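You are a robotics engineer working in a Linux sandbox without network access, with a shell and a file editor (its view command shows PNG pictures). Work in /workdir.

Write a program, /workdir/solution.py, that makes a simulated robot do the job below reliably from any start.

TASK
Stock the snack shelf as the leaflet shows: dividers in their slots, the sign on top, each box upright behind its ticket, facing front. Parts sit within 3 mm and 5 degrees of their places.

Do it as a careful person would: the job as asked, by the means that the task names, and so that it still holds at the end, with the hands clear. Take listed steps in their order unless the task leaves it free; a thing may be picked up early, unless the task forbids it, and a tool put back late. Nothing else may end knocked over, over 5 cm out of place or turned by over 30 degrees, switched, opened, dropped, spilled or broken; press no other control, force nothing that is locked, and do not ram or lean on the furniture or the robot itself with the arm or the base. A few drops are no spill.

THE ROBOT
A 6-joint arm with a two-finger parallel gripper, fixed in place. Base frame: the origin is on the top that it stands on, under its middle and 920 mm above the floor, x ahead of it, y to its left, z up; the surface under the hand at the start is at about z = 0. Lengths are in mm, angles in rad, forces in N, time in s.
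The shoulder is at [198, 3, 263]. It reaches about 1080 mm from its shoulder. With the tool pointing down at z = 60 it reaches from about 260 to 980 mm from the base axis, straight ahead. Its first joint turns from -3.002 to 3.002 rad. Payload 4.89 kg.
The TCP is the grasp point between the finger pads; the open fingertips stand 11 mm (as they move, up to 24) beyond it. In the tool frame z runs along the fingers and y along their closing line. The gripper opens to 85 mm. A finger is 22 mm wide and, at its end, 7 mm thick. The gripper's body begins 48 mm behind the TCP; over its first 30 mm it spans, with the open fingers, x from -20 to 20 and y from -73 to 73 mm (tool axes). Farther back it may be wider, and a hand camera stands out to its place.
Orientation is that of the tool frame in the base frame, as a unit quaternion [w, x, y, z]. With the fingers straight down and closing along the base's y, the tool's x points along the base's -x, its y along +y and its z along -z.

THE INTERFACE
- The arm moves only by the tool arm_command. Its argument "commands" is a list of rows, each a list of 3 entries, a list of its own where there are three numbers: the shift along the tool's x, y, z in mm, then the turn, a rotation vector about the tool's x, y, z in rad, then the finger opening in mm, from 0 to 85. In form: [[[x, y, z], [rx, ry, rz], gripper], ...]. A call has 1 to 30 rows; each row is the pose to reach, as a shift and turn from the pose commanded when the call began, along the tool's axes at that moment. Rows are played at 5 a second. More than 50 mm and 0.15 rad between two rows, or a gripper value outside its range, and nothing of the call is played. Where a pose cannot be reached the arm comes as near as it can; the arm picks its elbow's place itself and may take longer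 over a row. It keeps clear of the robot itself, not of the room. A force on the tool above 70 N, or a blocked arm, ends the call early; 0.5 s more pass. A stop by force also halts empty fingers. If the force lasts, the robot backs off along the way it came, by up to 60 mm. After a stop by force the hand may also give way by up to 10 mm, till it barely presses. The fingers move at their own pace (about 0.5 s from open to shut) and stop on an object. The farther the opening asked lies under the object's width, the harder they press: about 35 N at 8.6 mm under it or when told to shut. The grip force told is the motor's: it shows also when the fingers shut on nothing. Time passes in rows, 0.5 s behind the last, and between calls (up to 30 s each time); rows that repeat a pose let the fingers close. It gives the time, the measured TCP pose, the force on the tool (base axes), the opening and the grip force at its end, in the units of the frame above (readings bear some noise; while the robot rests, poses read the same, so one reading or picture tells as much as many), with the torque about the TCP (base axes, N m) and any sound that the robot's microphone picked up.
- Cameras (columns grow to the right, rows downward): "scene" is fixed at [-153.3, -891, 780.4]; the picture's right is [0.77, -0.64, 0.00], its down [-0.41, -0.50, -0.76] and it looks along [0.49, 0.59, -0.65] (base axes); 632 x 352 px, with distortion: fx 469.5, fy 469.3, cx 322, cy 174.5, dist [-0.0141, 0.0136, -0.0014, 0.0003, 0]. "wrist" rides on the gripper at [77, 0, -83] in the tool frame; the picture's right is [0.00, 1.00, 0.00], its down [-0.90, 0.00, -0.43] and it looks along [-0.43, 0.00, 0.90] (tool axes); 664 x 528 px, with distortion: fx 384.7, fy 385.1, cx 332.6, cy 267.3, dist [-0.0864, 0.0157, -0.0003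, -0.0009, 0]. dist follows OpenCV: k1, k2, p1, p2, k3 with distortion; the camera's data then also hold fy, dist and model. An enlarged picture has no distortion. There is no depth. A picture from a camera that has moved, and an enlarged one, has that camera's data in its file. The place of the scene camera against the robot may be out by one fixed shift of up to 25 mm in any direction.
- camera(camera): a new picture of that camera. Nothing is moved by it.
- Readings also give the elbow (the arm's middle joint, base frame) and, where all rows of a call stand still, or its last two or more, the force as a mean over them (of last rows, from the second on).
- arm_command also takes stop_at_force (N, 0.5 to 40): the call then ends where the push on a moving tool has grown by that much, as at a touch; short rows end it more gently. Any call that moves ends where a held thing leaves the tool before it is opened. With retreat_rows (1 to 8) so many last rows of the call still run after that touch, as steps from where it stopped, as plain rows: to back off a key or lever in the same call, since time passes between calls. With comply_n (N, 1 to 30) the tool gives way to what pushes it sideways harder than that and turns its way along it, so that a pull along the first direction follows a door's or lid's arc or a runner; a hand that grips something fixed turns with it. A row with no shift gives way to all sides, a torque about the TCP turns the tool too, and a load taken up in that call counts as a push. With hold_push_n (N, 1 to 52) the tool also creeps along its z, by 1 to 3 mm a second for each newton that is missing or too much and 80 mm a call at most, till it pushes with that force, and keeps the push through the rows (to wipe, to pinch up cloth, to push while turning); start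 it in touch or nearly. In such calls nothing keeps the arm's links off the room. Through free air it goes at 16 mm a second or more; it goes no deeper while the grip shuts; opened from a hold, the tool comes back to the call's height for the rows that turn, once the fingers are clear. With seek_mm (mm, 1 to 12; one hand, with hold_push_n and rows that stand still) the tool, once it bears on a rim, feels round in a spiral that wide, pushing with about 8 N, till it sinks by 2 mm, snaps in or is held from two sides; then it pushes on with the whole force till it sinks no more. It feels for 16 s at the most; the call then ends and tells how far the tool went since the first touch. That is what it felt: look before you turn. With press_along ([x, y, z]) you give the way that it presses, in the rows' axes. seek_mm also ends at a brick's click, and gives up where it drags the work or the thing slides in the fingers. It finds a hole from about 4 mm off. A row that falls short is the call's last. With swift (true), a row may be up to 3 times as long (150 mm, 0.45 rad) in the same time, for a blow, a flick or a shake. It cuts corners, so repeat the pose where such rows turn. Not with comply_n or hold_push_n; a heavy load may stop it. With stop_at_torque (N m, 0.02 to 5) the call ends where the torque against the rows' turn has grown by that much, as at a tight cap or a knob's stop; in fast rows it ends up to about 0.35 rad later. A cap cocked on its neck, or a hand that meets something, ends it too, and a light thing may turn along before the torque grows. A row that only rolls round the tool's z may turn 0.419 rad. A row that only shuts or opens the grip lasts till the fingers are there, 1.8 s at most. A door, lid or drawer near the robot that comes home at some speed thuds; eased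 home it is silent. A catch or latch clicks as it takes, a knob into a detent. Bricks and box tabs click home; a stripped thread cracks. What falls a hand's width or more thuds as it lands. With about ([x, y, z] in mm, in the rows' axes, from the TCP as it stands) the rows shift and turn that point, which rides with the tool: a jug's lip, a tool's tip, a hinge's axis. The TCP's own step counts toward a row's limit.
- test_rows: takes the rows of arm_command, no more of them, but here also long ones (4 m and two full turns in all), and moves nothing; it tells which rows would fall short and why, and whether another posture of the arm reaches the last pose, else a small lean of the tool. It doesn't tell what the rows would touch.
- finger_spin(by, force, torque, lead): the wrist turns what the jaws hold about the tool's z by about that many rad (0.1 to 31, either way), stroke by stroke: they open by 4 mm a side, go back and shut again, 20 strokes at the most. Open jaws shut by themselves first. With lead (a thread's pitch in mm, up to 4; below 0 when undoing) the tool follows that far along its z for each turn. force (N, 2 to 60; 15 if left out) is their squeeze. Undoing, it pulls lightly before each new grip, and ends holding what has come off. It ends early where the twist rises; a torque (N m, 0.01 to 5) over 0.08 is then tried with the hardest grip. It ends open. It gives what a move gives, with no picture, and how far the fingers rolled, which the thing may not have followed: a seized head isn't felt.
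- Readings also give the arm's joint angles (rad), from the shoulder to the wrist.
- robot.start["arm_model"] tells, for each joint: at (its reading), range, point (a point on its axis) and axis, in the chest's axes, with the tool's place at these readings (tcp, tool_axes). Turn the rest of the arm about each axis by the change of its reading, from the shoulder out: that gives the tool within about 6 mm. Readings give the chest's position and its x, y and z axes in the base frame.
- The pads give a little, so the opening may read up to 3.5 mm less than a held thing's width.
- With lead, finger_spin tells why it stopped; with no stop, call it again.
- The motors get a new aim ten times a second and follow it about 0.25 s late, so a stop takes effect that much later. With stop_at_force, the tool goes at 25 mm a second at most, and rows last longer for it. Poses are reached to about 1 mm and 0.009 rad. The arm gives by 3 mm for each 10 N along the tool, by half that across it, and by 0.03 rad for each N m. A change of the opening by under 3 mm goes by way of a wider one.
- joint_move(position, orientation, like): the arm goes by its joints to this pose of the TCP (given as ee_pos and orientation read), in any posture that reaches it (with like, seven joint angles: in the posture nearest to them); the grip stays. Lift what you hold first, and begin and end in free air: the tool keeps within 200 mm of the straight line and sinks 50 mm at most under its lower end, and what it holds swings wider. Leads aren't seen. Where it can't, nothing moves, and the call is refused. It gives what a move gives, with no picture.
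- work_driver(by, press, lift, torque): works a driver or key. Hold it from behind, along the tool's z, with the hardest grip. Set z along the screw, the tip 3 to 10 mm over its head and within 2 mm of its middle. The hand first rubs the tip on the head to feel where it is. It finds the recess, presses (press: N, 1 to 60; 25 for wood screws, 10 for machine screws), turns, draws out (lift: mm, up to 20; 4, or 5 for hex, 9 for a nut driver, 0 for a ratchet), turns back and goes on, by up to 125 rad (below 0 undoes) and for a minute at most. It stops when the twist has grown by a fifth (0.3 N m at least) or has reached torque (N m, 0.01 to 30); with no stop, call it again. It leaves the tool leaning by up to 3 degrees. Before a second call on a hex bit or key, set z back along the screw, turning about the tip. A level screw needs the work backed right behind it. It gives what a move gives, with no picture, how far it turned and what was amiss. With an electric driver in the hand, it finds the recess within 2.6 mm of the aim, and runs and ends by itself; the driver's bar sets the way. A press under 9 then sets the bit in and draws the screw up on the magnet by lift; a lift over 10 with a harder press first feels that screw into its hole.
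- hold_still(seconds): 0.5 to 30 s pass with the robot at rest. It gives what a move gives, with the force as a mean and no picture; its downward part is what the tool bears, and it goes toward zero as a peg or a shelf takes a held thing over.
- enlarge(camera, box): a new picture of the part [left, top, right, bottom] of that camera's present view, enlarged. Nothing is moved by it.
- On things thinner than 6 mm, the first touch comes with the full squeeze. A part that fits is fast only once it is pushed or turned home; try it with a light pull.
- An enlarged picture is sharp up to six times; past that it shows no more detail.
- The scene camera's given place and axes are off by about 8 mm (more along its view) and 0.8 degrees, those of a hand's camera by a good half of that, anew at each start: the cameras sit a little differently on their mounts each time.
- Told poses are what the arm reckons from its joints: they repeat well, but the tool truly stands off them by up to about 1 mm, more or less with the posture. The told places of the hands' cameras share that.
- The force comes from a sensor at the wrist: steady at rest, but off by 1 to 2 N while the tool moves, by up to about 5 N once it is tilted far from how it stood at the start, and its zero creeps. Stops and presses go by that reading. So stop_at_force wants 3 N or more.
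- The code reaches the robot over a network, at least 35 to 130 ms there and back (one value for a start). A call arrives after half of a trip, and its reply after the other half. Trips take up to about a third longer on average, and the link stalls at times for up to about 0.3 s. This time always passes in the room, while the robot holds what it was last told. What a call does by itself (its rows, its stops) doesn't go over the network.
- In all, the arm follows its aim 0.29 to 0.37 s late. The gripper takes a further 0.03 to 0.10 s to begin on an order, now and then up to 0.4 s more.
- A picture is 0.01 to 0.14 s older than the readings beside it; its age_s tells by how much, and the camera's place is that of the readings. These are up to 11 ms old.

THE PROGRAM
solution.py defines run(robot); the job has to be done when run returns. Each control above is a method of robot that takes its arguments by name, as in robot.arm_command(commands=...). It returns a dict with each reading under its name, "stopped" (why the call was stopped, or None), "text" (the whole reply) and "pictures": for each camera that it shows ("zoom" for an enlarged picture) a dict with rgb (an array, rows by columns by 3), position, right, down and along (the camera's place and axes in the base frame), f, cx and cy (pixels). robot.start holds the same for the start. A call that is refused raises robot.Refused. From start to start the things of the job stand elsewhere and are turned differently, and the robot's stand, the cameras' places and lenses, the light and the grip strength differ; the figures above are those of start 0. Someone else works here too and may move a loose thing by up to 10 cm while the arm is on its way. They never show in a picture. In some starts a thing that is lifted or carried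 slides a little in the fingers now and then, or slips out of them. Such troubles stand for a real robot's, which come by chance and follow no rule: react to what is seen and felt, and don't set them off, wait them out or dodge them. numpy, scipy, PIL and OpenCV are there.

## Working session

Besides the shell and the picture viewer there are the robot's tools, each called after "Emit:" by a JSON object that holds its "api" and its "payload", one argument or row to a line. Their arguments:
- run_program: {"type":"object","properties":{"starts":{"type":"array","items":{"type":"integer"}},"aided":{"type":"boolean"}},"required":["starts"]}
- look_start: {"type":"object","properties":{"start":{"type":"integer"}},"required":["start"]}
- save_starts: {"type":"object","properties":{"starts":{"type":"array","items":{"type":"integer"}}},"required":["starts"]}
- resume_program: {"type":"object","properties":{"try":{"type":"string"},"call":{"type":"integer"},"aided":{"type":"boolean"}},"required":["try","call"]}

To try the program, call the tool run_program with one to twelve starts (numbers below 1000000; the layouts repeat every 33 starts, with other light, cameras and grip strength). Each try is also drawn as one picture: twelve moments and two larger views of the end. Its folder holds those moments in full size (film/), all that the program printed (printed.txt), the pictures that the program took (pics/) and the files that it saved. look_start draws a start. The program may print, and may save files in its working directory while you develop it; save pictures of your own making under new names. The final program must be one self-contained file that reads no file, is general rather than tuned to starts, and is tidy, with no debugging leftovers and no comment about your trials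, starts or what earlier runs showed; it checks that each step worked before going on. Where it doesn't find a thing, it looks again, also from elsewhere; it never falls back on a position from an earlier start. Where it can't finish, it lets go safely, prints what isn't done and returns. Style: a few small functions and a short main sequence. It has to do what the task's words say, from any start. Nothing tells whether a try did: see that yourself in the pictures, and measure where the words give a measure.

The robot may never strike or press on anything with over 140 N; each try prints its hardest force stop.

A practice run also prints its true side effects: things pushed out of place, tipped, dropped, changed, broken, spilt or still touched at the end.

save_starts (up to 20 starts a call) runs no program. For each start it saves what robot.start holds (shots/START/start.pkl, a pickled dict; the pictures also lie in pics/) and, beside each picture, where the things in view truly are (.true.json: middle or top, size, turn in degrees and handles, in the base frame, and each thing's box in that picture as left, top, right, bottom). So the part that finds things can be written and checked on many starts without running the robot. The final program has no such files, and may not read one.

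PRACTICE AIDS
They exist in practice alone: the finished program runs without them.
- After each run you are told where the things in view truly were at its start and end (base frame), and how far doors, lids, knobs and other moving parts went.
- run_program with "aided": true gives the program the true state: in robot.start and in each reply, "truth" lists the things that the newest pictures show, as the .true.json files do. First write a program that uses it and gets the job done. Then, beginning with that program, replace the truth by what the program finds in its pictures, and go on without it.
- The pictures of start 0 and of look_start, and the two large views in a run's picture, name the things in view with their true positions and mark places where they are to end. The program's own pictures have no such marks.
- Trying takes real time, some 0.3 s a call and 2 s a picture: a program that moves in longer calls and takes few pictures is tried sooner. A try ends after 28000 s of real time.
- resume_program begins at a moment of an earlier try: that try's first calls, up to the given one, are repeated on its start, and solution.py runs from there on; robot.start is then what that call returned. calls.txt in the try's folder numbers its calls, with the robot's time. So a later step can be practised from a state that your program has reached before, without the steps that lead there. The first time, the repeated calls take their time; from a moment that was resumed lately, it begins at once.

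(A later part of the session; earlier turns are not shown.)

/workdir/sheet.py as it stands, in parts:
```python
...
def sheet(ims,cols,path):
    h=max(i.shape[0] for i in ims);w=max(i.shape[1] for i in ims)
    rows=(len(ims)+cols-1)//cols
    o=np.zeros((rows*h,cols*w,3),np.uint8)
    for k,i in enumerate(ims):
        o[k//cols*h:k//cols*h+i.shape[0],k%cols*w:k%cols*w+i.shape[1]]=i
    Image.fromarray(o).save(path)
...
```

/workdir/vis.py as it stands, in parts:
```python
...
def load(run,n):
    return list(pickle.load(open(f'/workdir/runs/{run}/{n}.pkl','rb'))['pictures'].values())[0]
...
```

```bash
cd /workdir && ls && cat dev.py && cat vis.py && cat geo.py && cat kin.py && cat mk.py && cat solution.py
```

```text
__pycache__
dev.py
fitshelf.py
geo.py
kin.py
mk.py
pics
runs
sheet.py
shots
solution.py
start0
tmp
vis.py
import numpy as np, pickle
from scipy.spatial.transform import Rotation as Rot
def q2R(q): return Rot.from_quat([q[1],q[2],q[3],q[0]]).as_matrix()
def down(yaw,pitch=0,roll=0):
    R0=np.diag([-1.,1,-1])
    return Rot.from_euler('z',yaw,degrees=True).as_matrix()@Rot.from_euler('y',-pitch,degrees=True).as_matrix()@Rot.from_euler('x',roll,degrees=True).as_matrix()@R0
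class Arm:
    def __init__(s,robot):
        s.r=robot;s.p=np.array(robot.start['ee_pos'],float);s.R=q2R(robot.start['orientation']);s.g=85;s.n=0;s.o=robot.start
    def go(s,p,R=None,g=None,step=45,hold=0,quiet=False,**kw):
        R=s.R if R is None else R
        p=np.array(p,float);g=s.g if g is None else g
        d=s.R.T@(p-s.p);rv=Rot.from_matrix(s.R.T@R).as_rotvec()
        n=int(max(1,np.ceil(np.linalg.norm(d)/step),np.ceil(np.linalg.norm(rv)/0.14)))
        rows=[[list(d*k/n),list(rv*k/n),g] for k in range(1,n+1)]
        rows+=[rows[-1]]*hold
        t=s.r.test_rows(commands=rows)
        if 'every row' not in t['text']:
            print('SKIP',p,t['text']);return None
        o=s.r.arm_command(commands=rows,**kw);s.p=p;s.R=R;s.g=g;s.o=o
        if o['stopped']:
            print('STOP',o['text']);s.p=np.array(o['ee_pos']);s.R=q2R(o['orientation'])
        if not quiet: s.show(o,p,R)
        return o
    def show(s,o,p,R):
        print(o['clock'],np.round(p,1),'err',np.round(np.array(o['ee_pos'])-p,1),np.round(Rot.from_matrix(R.T@q2R(o['orientation'])).as_rotvec(),3),'F',o['contact_force'],'w',o['width'],o['grasp_force'])
    def shot(s,name,zoom=None,cam='wrist'):
        o=s.r.camera(camera=cam) if zoom is None else s.r.enlarge(camera=cam,box=zoom)
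        o=dict(o);o['state']={k:v for k,v in s.o.items() if k!='pictures'}
        pickle.dump(o,open(name+'.pkl','wb'))
        return o
import numpy as np,pickle,cv2
from scipy.spatial.transform import Rotation as Rot
from PIL import Image
from sheet import sheet
def load(run,n):
    return list(pickle.load(open(f'/workdir/runs/{run}/{n}.pkl','rb'))['pictures'].values())[0]
def K(p): return np.array([[p['f'],0,p['cx']],[0,p.get('fy',p['f']),p['cy']],[0,0,1]])
def Rc(p):
    R=np.array([p['right'],p['down'],p['along']]).T;u,_,v=np.linalg.svd(R);return u@v
def ray(p,uv,flip=True):
    h,w=p['rgb'].shape[:2];uv=np.array(uv,float)
    if flip: uv=np.array([w-1,h-1])-uv
    n=cv2.undistortPoints(uv.reshape(1,1,2),K(p),np.array(p.get('dist',np.zeros(5))))[0,0]
    d=Rc(p)@np.array([n[0],n[1],1]);return p['position'],d/np.linalg.norm(d)
def tri(obs):
    A=np.zeros((3,3));b=np.zeros(3);rs=[ray(p,uv) for p,uv in obs]
    for o,d in rs:
        M=np.eye(3)-np.outer(d,d);A+=M;b+=M@o
    x=np.linalg.solve(A,b)
    return x,[round(float(np.linalg.norm(np.cross(x-o,d))),1) for o,d in rs]
from vis import *
from scipy.ndimage import map_coordinates,gaussian_filter
from scipy.optimize import least_squares
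def prism(x0,x1,prof):
    prof=np.array(prof,float);n=len(prof)
    A=np.c_[np.full(n,x0),prof];B=np.c_[np.full(n,x1),prof]
    E=[(A[i],B[i]) for i in range(n)]+[(A[i],A[i-1]) for i in range(n)]+[(B[i],B[i-1]) for i in range(n)]
    c=prof.mean(0);pl=[[-1,0,0,x0],[1,0,0,-x1]]
    for i in range(n):
        d=prof[i]-prof[i-1];m=np.array([d[1],-d[0]]);m/=np.linalg.norm(m)
        if m@(prof[i]-c)<0:m=-m
        pl.append([0,*m,-m@prof[i]])
    while len(pl)<7: pl.append(pl[0])
    return np.array(E),np.array(pl,float)
def block(x0,x1,y0,y1,z0,z1): return prism(x0,x1,[(y0,z0),(y1,z0),(y1,z1),(y0,z1)])
def hidden(P,cam,planes):
    a=np.einsum('nk,mpk->nmp',P,planes[...,:3])+planes[...,3]+0.15
    b=(planes[...,:3]@cam+planes[...,3]+0.15)[None]
    with np.errstate(all='ignore'): t=a/(a-b)
    lo=np.where((a>0)&(b<0),t,0).max(2);hi=np.where((a<0)&(b>0),t,1).min(2)
    return ((lo<hi)&~((a>0)&(b>0)).any(2)).any(1)
def proj(p,X,he=np.zeros(6)):
    Y=(X-p['position'])@Rc(p);Y=(Y-he[:3])@Rot.from_rotvec(he[3:]).as_matrix()
    x=Y[:,:2]/np.maximum(Y[:,2:],1);r=(x**2).sum(1,keepdims=True)
    if 'dist' in p:
        k1,k2,p1,p2,_=p['dist'];xy=x[:,0]*x[:,1]
        x=x*(1+k1*r+k2*r*r)+np.c_[2*p1*xy+p2*(r[:,0]+2*x[:,0]**2),p1*(r[:,0]+2*x[:,1]**2)+2*p2*xy]
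    return x*[p['f'],p.get('fy',p['f'])]+[p['cx'],p['cy']]
def shelf(g):
    L=g['L'];S=[]
    wall=[(g['wf'],0),(g['wb'],0),(g['wb'],112),(g['knee'],112),(g['wf'],g['wz'])]
    S+=[prism(-g['Lo'],-L,wall),prism(L,g['Lo'],wall)]
    for k,sl in (('l',[-138.5,-51.5,23.5,120.5]),('u',[-104.5,-29.5,51.5,114.5])):
        y0,y1,y2,y3,zf,z0,z1=[g[k+n] for n in ('y0','y1','y2','y3','zf','z0','z1')]
        S+=[block(-L,L,y0,y1,0,z0),block(-L,L,y2,y3,0,z1)]
        sl=[s+g[k+'s%d'%i] for i,s in enumerate(sl)]
        xs=[-L]+[v for s in sl for v in (s-g['sw']/2,s+g['sw']/2)]+[L]
        for i in range(5): S.append(block(xs[2*i],xs[2*i+1],y1,y2,0,zf))
    for s in (-1,1):
        x=s*g['kx'];y=g['ky'];a,b,c,d=g['ka']/2,g['kb']/2,g['kc']/2,g['kd']/2
        S+=[block(x-a,x+a,y-b,y-d,0,g['kz']),block(x-a,x+a,y+d,y+b,0,g['kz']),block(x-a,x-c,y-b,y+b,0,g['kz']),block(x+c,x+a,y-b,y+b,0,g['kz'])]
    return np.concatenate([s[0] for s in S]),np.array([s[1] for s in S])
G0=dict(L=199,Lo=203,wf=-76.5,wb=76.5,knee=-2,wz=46,ly0=-76.5,ly1=-73.5,ly2=-38,ly3=-35,lzf=18,lz0=28,lz1=26,uy0=-1.5,uy1=1.5,uy2=37.5,uy3=40.5,uzf=76,uz0=88,uz1=86,sw=5,kx=70,ky=71,ka=19,kb=11,kc=13,kd=5,kz=112,**{k+'s%d'%i:0 for k in 'lu' for i in range(4)})
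import numpy as np,pickle
from scipy.spatial.transform import Rotation as Rot
from dev import down
M=pickle.load(open('/workdir/shots/4/start.pkl','rb'))['arm_model']
def fk(q,M=M,all_=False):
    R=np.eye(3);t=np.zeros(3);P=[];A=[]
    for i in range(7):
        p=np.array(M['point'][i]);a=np.array(M['axis'][i])
        P.append(R@p+t+[0,0,263]);A.append(R@a)
        Ri=Rot.from_rotvec(a*(q[i]-M['at'][i])).as_matrix()
        t=R@(p-Ri@p)+t;R=R@Ri
    return R@np.array(M['tcp'])+t+[0,0,263],R@np.array(M['tool_axes']).T,np.array(P),np.array(A)
def ik(p,R,flip=False):
    w=np.array(p,float)-242.1*R[:,2]-[60,0,263]
    r=np.hypot(w[0],w[1])
    if r<134.5: return None
    j1=np.arctan2(w[1],w[0])-np.arcsin(134/r)
    f=np.array([np.cos(j1),np.sin(j1),0]);n=np.array([-f[1],f[0],0])
    a=np.cross(R[:,2],n);a/=np.linalg.norm(a)
    if flip:a=-a
    w1=w-100*a;x,z=w1@f,w1[2];D=np.hypot(x,z)
    c=(D*D-425**2-392**2)/(2*425*392)
    if abs(c)>1:return None
    j4=np.arccos(c);j2=np.arctan2(x,z)-np.arccos((425**2+D*D-392**2)/(850*D))
    j5=j2+j4+np.arctan2(a[2],a@f)
    j5=(j5+1.3)%(2*np.pi)-1.3
    return np.array([j1,j2,j4,j5])
if __name__=='__main__':
    print(M)
    for q in ([-0.405,0.044,0,2.073,1.887,1.703,2.627],[-0.175,-0.737,0,2.648,2.023,1.433,-0.901]):
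        p,R,_,_=fk(q);print(p,ik(p,R),q)
    for x in (264,285,310):
      for y in (-170,-80,0,80,170):
        print(x,y,[ (t,None if (s:=ik([x-8,y,100],Rot.from_euler('y',-6,degrees=True).as_matrix()@down(90,t))) is None else np.round(s[1:3],2).tolist()) for t in (-40,-20,0,20,40)],np.round(ik([x-8,y,100],Rot.from_euler('y',-6,degrees=True).as_matrix()@down(90),True),2))
import pickle,sys,cv2
from sheet import sheet
run=sys.argv[1];out=sys.argv[2];cols=int(sys.argv[3])
def L(n):
    im=list(pickle.load(open(f'/workdir/runs/{run}/{n}.pkl','rb'))['pictures'].values())[0]['rgb'][::-1,::-1].copy()
    cv2.putText(im,n,(5,20),0,0.7,(255,255,0),2);return im
sheet([L(n) for n in sys.argv[4:]],cols,f'tmp/{out}.png')
import sys,re,json; sys.path.append('/workdir')
from dev import *
def Rz(a): return Rot.from_euler('z',a,degrees=True).as_matrix()
def run(robot):
    a=Arm(robot)
    sh=[t for t in robot.start['truth'] if 'stepped' in t['name']]
    def ring(az,shoot=True):
        a.go(Rz(az)@[470,0,340],down(az+90,-25),85,quiet=True)
        if shoot:
            o=a.shot(f'r{az+110:03d}');sh.extend(t for t in o['truth'] if 'stepped' in t['name'])
    az=np.degrees(np.arctan2(a.p[1],a.p[0]))
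    a.go([a.p[0],a.p[1],340]);ring(az,False)
    while az>-80: az-=30;ring(az,False)
    for az in range(-110,111,20): ring(az)
    C=np.array(sh[0]['centre'])*[1,1,0];y=sh[0]['yaw'];face=y+90 if y<0 else y-90
    az=110;z=np.degrees(np.arctan2(C[1],C[0]))
    while az>z+30: az-=30;ring(az,False)
    F=Rz(face)
    for k,(loc,yaw,pitch) in enumerate([([30,-40,230],90,0),([70,100,230],0,-20),([70,-100,230],0,-20),([30,40,230],-90,0)]):
        a.go(C+F@loc,down(face+yaw,pitch),85);a.shot(f'c{k}')
```

```bash
cd /workdir && cat fitshelf.py; ls runs runs/009_start0; nproc; free -g; python3 -c "import cv2,scipy,numpy,sys;print(cv2.__version__,scipy.__version__,numpy.__version__,sys.version)"
```

```text
from geo import *
import glob,json,sys
names=[f.split('/')[-1][:-4] for f in sorted(glob.glob('runs/006_start4/v*.pkl'))]
V={n:load('006_start4',n) for n in names}
for n in ['s1','s2','s4','s0']: V[n]=load('005_start4',n)
Gy={n:gaussian_filter(np.log(p['rgb'].astype(float).mean(2)+8),0.8) for n,p in V.items()}
keys=list(G0);x=np.r_[np.zeros(6),342,27,-93,[G0[k] for k in keys]].astype(float)
def world(x,P): return P@Rot.from_euler('z',x[8],degrees=True).as_matrix().T+[x[6],x[7],0]
def edges(x): return shelf(dict(zip(keys,x[9:])))
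def he(x): return np.r_[x[:3],x[3:6]/300]
def match(x,rng):
    E,pl=edges(x);ln=np.linalg.norm(E[:,1]-E[:,0],axis=1)
    ei=np.concatenate([np.full(int(max(2,min(l/4,40))),i) for i,l in enumerate(ln)]);t=np.concatenate([(np.arange(n)+.5)/n*.8+.1 for n in np.bincount(ei)])
    P=E[ei,0]+(E[ei,1]-E[ei,0])*t[:,None];D=(E[ei,1]-E[ei,0])/ln[ei,None];M={}
    for n,p in V.items():
        cam=Rot.from_euler('z',-x[8],degrees=True).apply(p['position']+Rc(p)@x[:3]-[x[6],x[7],0])
        u=proj(p,world(x,P),he(x));d=proj(p,world(x,P+D),he(x))-u
        ok=(u>8).all(1)&(u<[655,515]).all(1)&(P[:,2]>5)
        if 'dist' in p: ok&=u[:,1]<330
        ok[ok]=~hidden(P[ok],cam,pl)
        u,d=u[ok],d[ok];nn=np.c_[-d[:,1],d[:,0]]/np.linalg.norm(d,axis=1)[:,None]
        r=rng*p['f']/300;s=np.arange(-r-1,r+1.01,.25);Q=u[:,None]+s[None,:,None]*nn[:,None]
        I=map_coordinates(Gy[n],[Q[...,1],Q[...,0]],order=3,mode='nearest');g=np.abs(I[:,4:]-I[:,:-4]);s=s[2:-2]
        j=g.argmax(1);good=(j>0)&(j<len(s)-1)&(g.max(1)>0.04)
        M[n]=(ei[ok][good],t[ok][good],(u+s[j][:,None]*nn)[good],nn[good],np.minimum(g.max(1)[good]/0.2,1))
    return M
def res(x,M):
    E,_=edges(x);o=[]
    for n,(ei,t,q,nn,w) in M.items():
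        P=E[ei,0]+(E[ei,1]-E[ei,0])*t[:,None];o.append(w*((proj(V[n],world(x,P),he(x))-q)*nn).sum(1)*300/V[n]['f'])
    return np.concatenate(o)
x0=x.copy()
for it,(rng,nf) in enumerate([(5,9),(4,9),(3,9),(3,9),(2,9),(2,99),(2,99),(1.5,99),(1.5,99),(1,99),(1,99)]):
    M=match(x,rng);nf=min(nf,len(x))
    r=least_squares(lambda y:np.r_[res(np.r_[y,x[nf:]],M),(y-x0[:nf])*0.1,(y[11]+y[12])*10 if nf>9 else 0],x[:nf],loss='cauchy',f_scale=rng/4,max_nfev=8);x[:nf]=r.x
    print(it,np.round(x[:9],2),np.median(np.abs(r.fun)),len(r.fun))
print({k:round(float(v),2) for k,v in zip(keys,x[9:])});np.save('tmp/x.npy',x)
ims=[]
for n in ['v1z','v7z','v9z','s1','s4','v3z']:
    p=V[n];im=p['rgb'].copy();E,_=edges(x);ei,t=M[n][:2];u=proj(p,world(x,E[ei,0]+(E[ei,1]-E[ei,0])*t[:,None]),he(x))
    for a in u: cv2.circle(im,(int(round(a[0])),int(round(a[1]))),1,(255,0,0),-1)
    ims.append(im[::-1,::-1])
sheet(ims,3,'tmp/a.png')
runs:
002_start1
004_start4
005_start4
006_start4
007_start4
008_start4
009_start0
009_start1
009_start11
009_start14
009_start2
009_start25
009_start26
009_start27
009_start28
009_start30
009_start5
009_start9

runs/009_start0:
c0.pkl
c1.pkl
c2.pkl
c3.pkl
calls.txt
film
film.png
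pics
printed.txt
r000.pkl
r020.pkl
r040.pkl
r060.pkl
r080.pkl
r100.pkl
r120.pkl
r140.pkl
r160.pkl
r180.pkl
r200.pkl
r220.pkl
solution.py
2
               total        used        free      shared  buff/cache   available
Mem:               3           0           3           0           0           3
Swap:              0           0           0
4.12.0 1.16.1 2.3.5 3.13.15 (main, Aug  5 2026, 12:25:43) [GCC 15.3.0]
```

```bash
cd /workdir && python3 mk.py 009_start2 a 4 r000 r020 r040 r060 r080 r100 r120 r140 r160 r180 r200 r220 && python3 mk.py 009_start2 b 2 c0 c1 c2 c3 && cat sheet.py
```

```text
import pickle,sys,numpy as np,cv2,json
from PIL import Image
def sheet(ims,cols,path):
    h=max(i.shape[0] for i in ims);w=max(i.shape[1] for i in ims)
    rows=(len(ims)+cols-1)//cols
    o=np.zeros((rows*h,cols*w,3),np.uint8)
    for k,i in enumerate(ims):
        o[k//cols*h:k//cols*h+i.shape[0],k%cols*w:k%cols*w+i.shape[1]]=i
    Image.fromarray(o).save(path)
if __name__=='__main__':
    for g in range(0,20,9):
        ims=[]
        for s in range(g,min(20,g+9)):
            d=pickle.load(open(f'shots/{s}/start.pkl','rb'))
            im=d['pictures']['scene']['rgb'].copy()
            cv2.putText(im,str(s),(5,25),0,0.9,(255,255,0),2)
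            ims.append(im)
        sheet(ims,3,f'tmp/scenes{g}.png')
```

View /workdir/tmp/a.png

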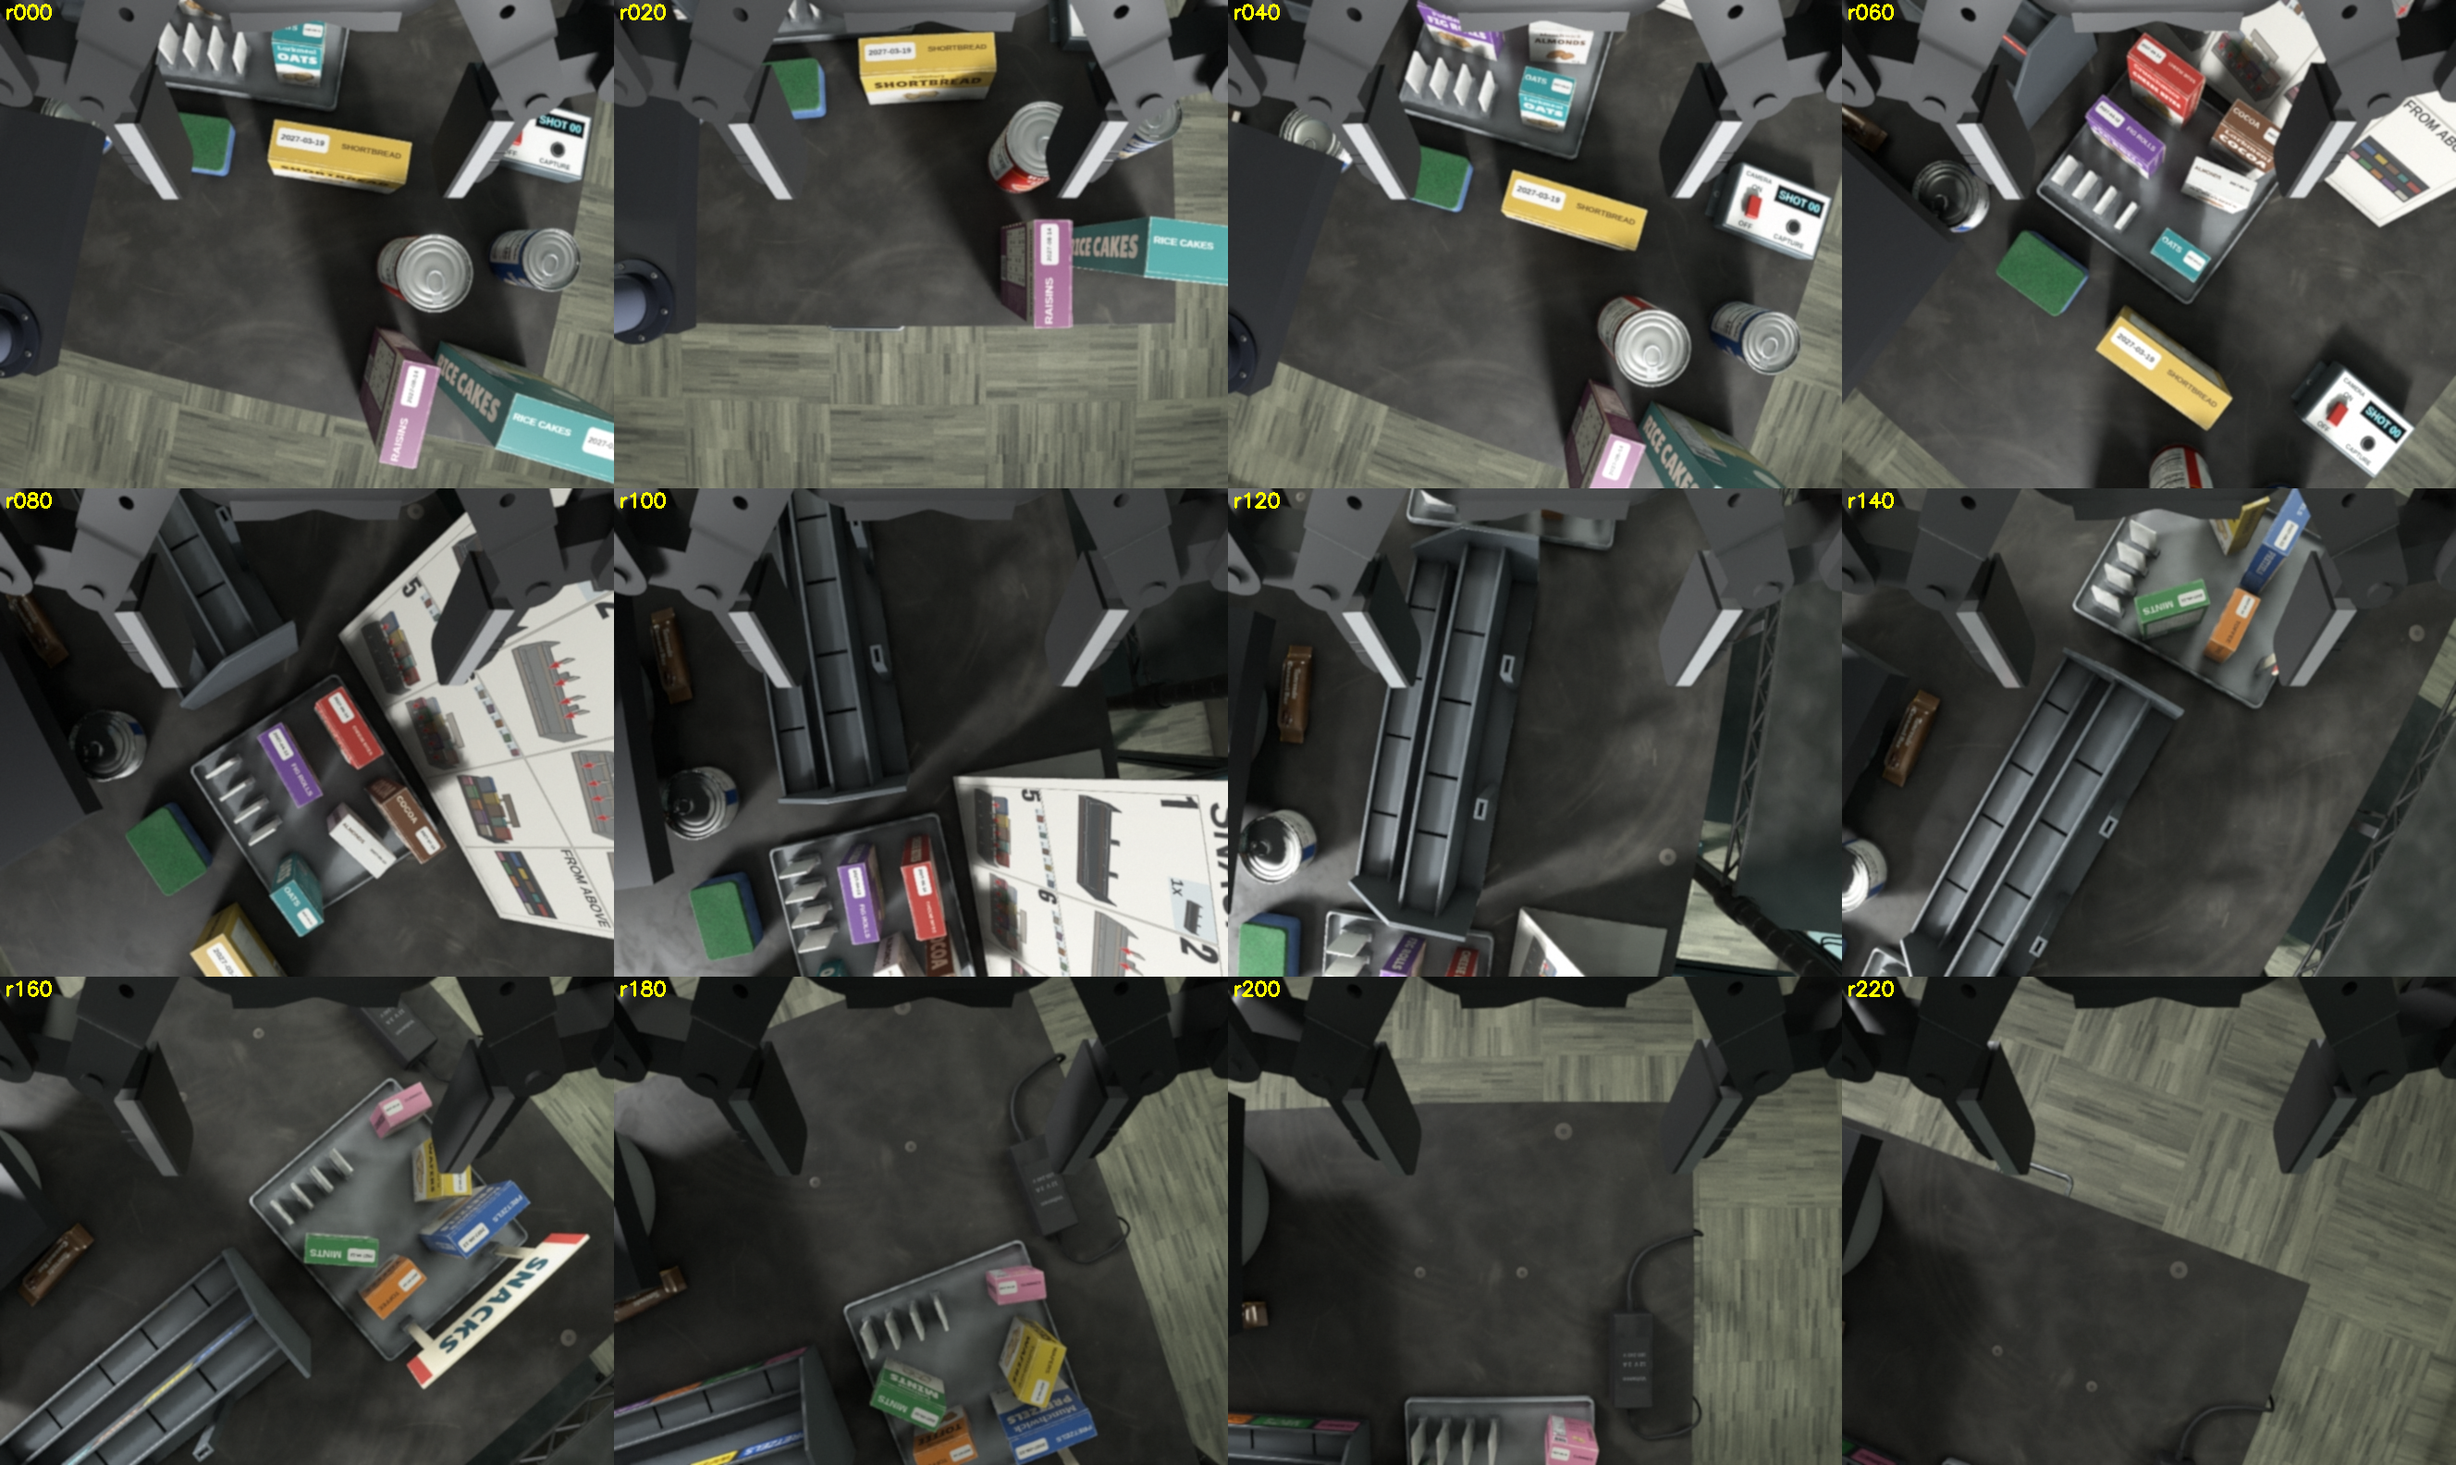

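View /workdir/tmp/b.png

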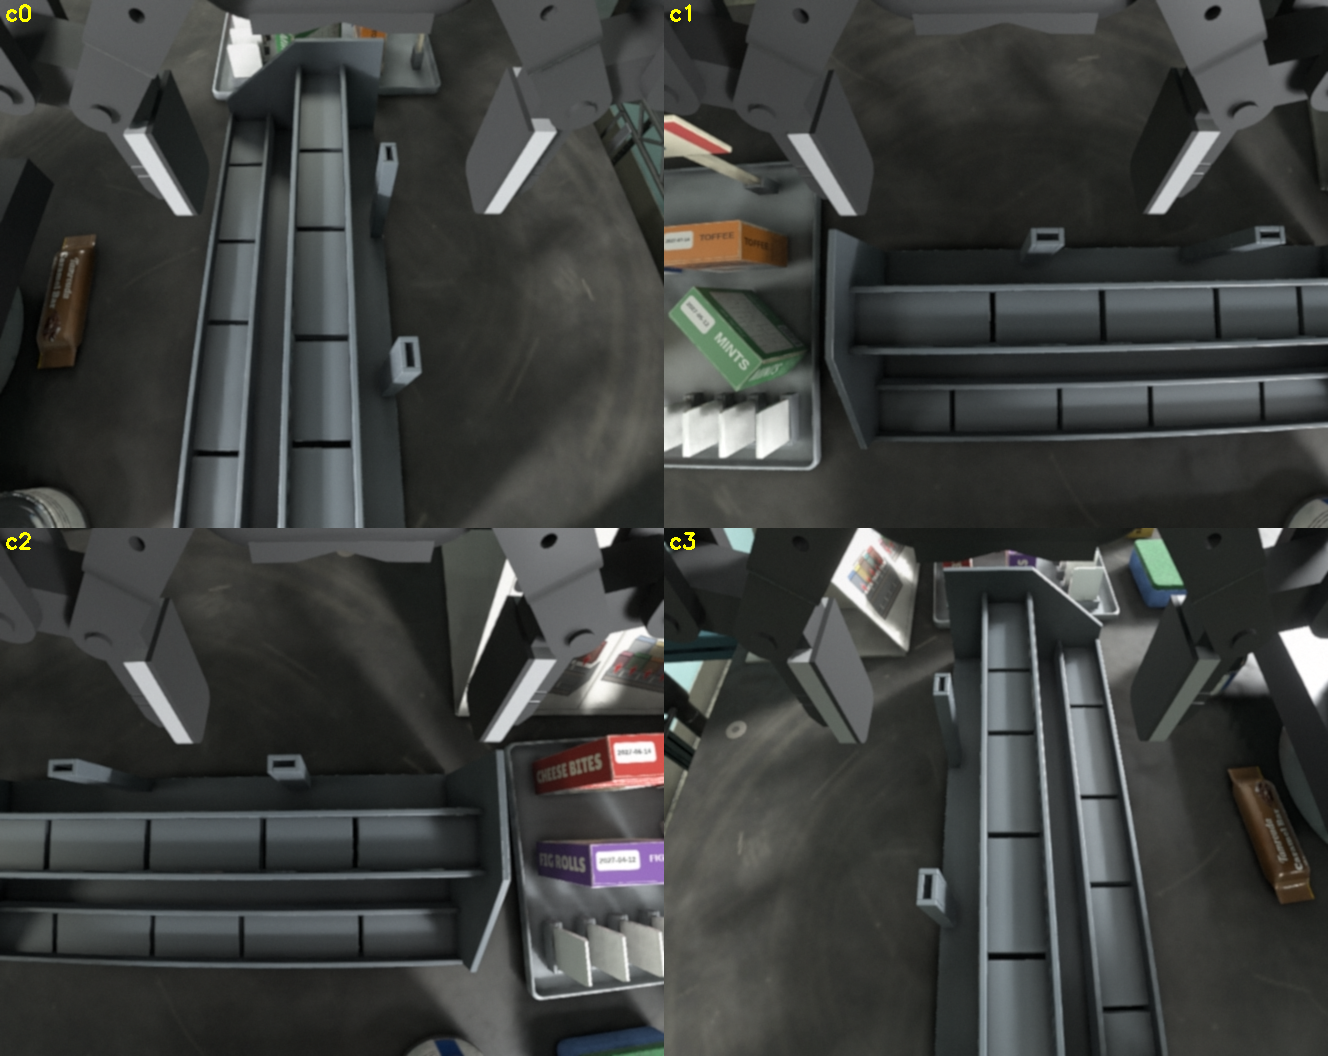

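```bash
cd /workdir && cat > mk2.py <<'E'
import pickle,sys,cv2
from sheet import sheet
out=sys.argv[1];cols=int(sys.argv[2]);sc=float(sys.argv[3])
def L(n):
    im=list(pickle.load(open(f'/workdir/runs/{n}.pkl','rb'))['pictures'].values())[0]['rgb'][::-1,::-1].copy()
    im=cv2.resize(im,None,fx=sc,fy=sc,interpolation=cv2.INTER_AREA if sc<1 else cv2.INTER_CUBIC)
    cv2.putText(im,n[4:],(5,20),0,0.6,(255,255,0),2);return im
sheet([L(n) for n in sys.argv[4:]],cols,f'tmp/{out}.png')
E
python3 mk2.py a 4 0.8 009_start0/r060 009_start0/r100 009_start0/r140 009_start0/r160 009_start1/r100 009_start1/r120 009_start1/r180 009_start1/r200 009_start9/r060 009_start9/r080 009_start9/r140 009_start9/r160  009_start11/r060 009_start11/r080 009_start11/r140 009_start11/r160
python3 mk2.py b 4 0.8 009_start14/r060 009_start14/r080 009_start14/r140 009_start14/r160 009_start25/r060 009_start25/r080 009_start25/r140 009_start25/r160 009_start28/r060 009_start28/r080 009_start28/r140 009_start28/r160  009_start30/r060 009_start30/r080 009_start30/r140 009_start30/r160
```

```text
(no output)
```

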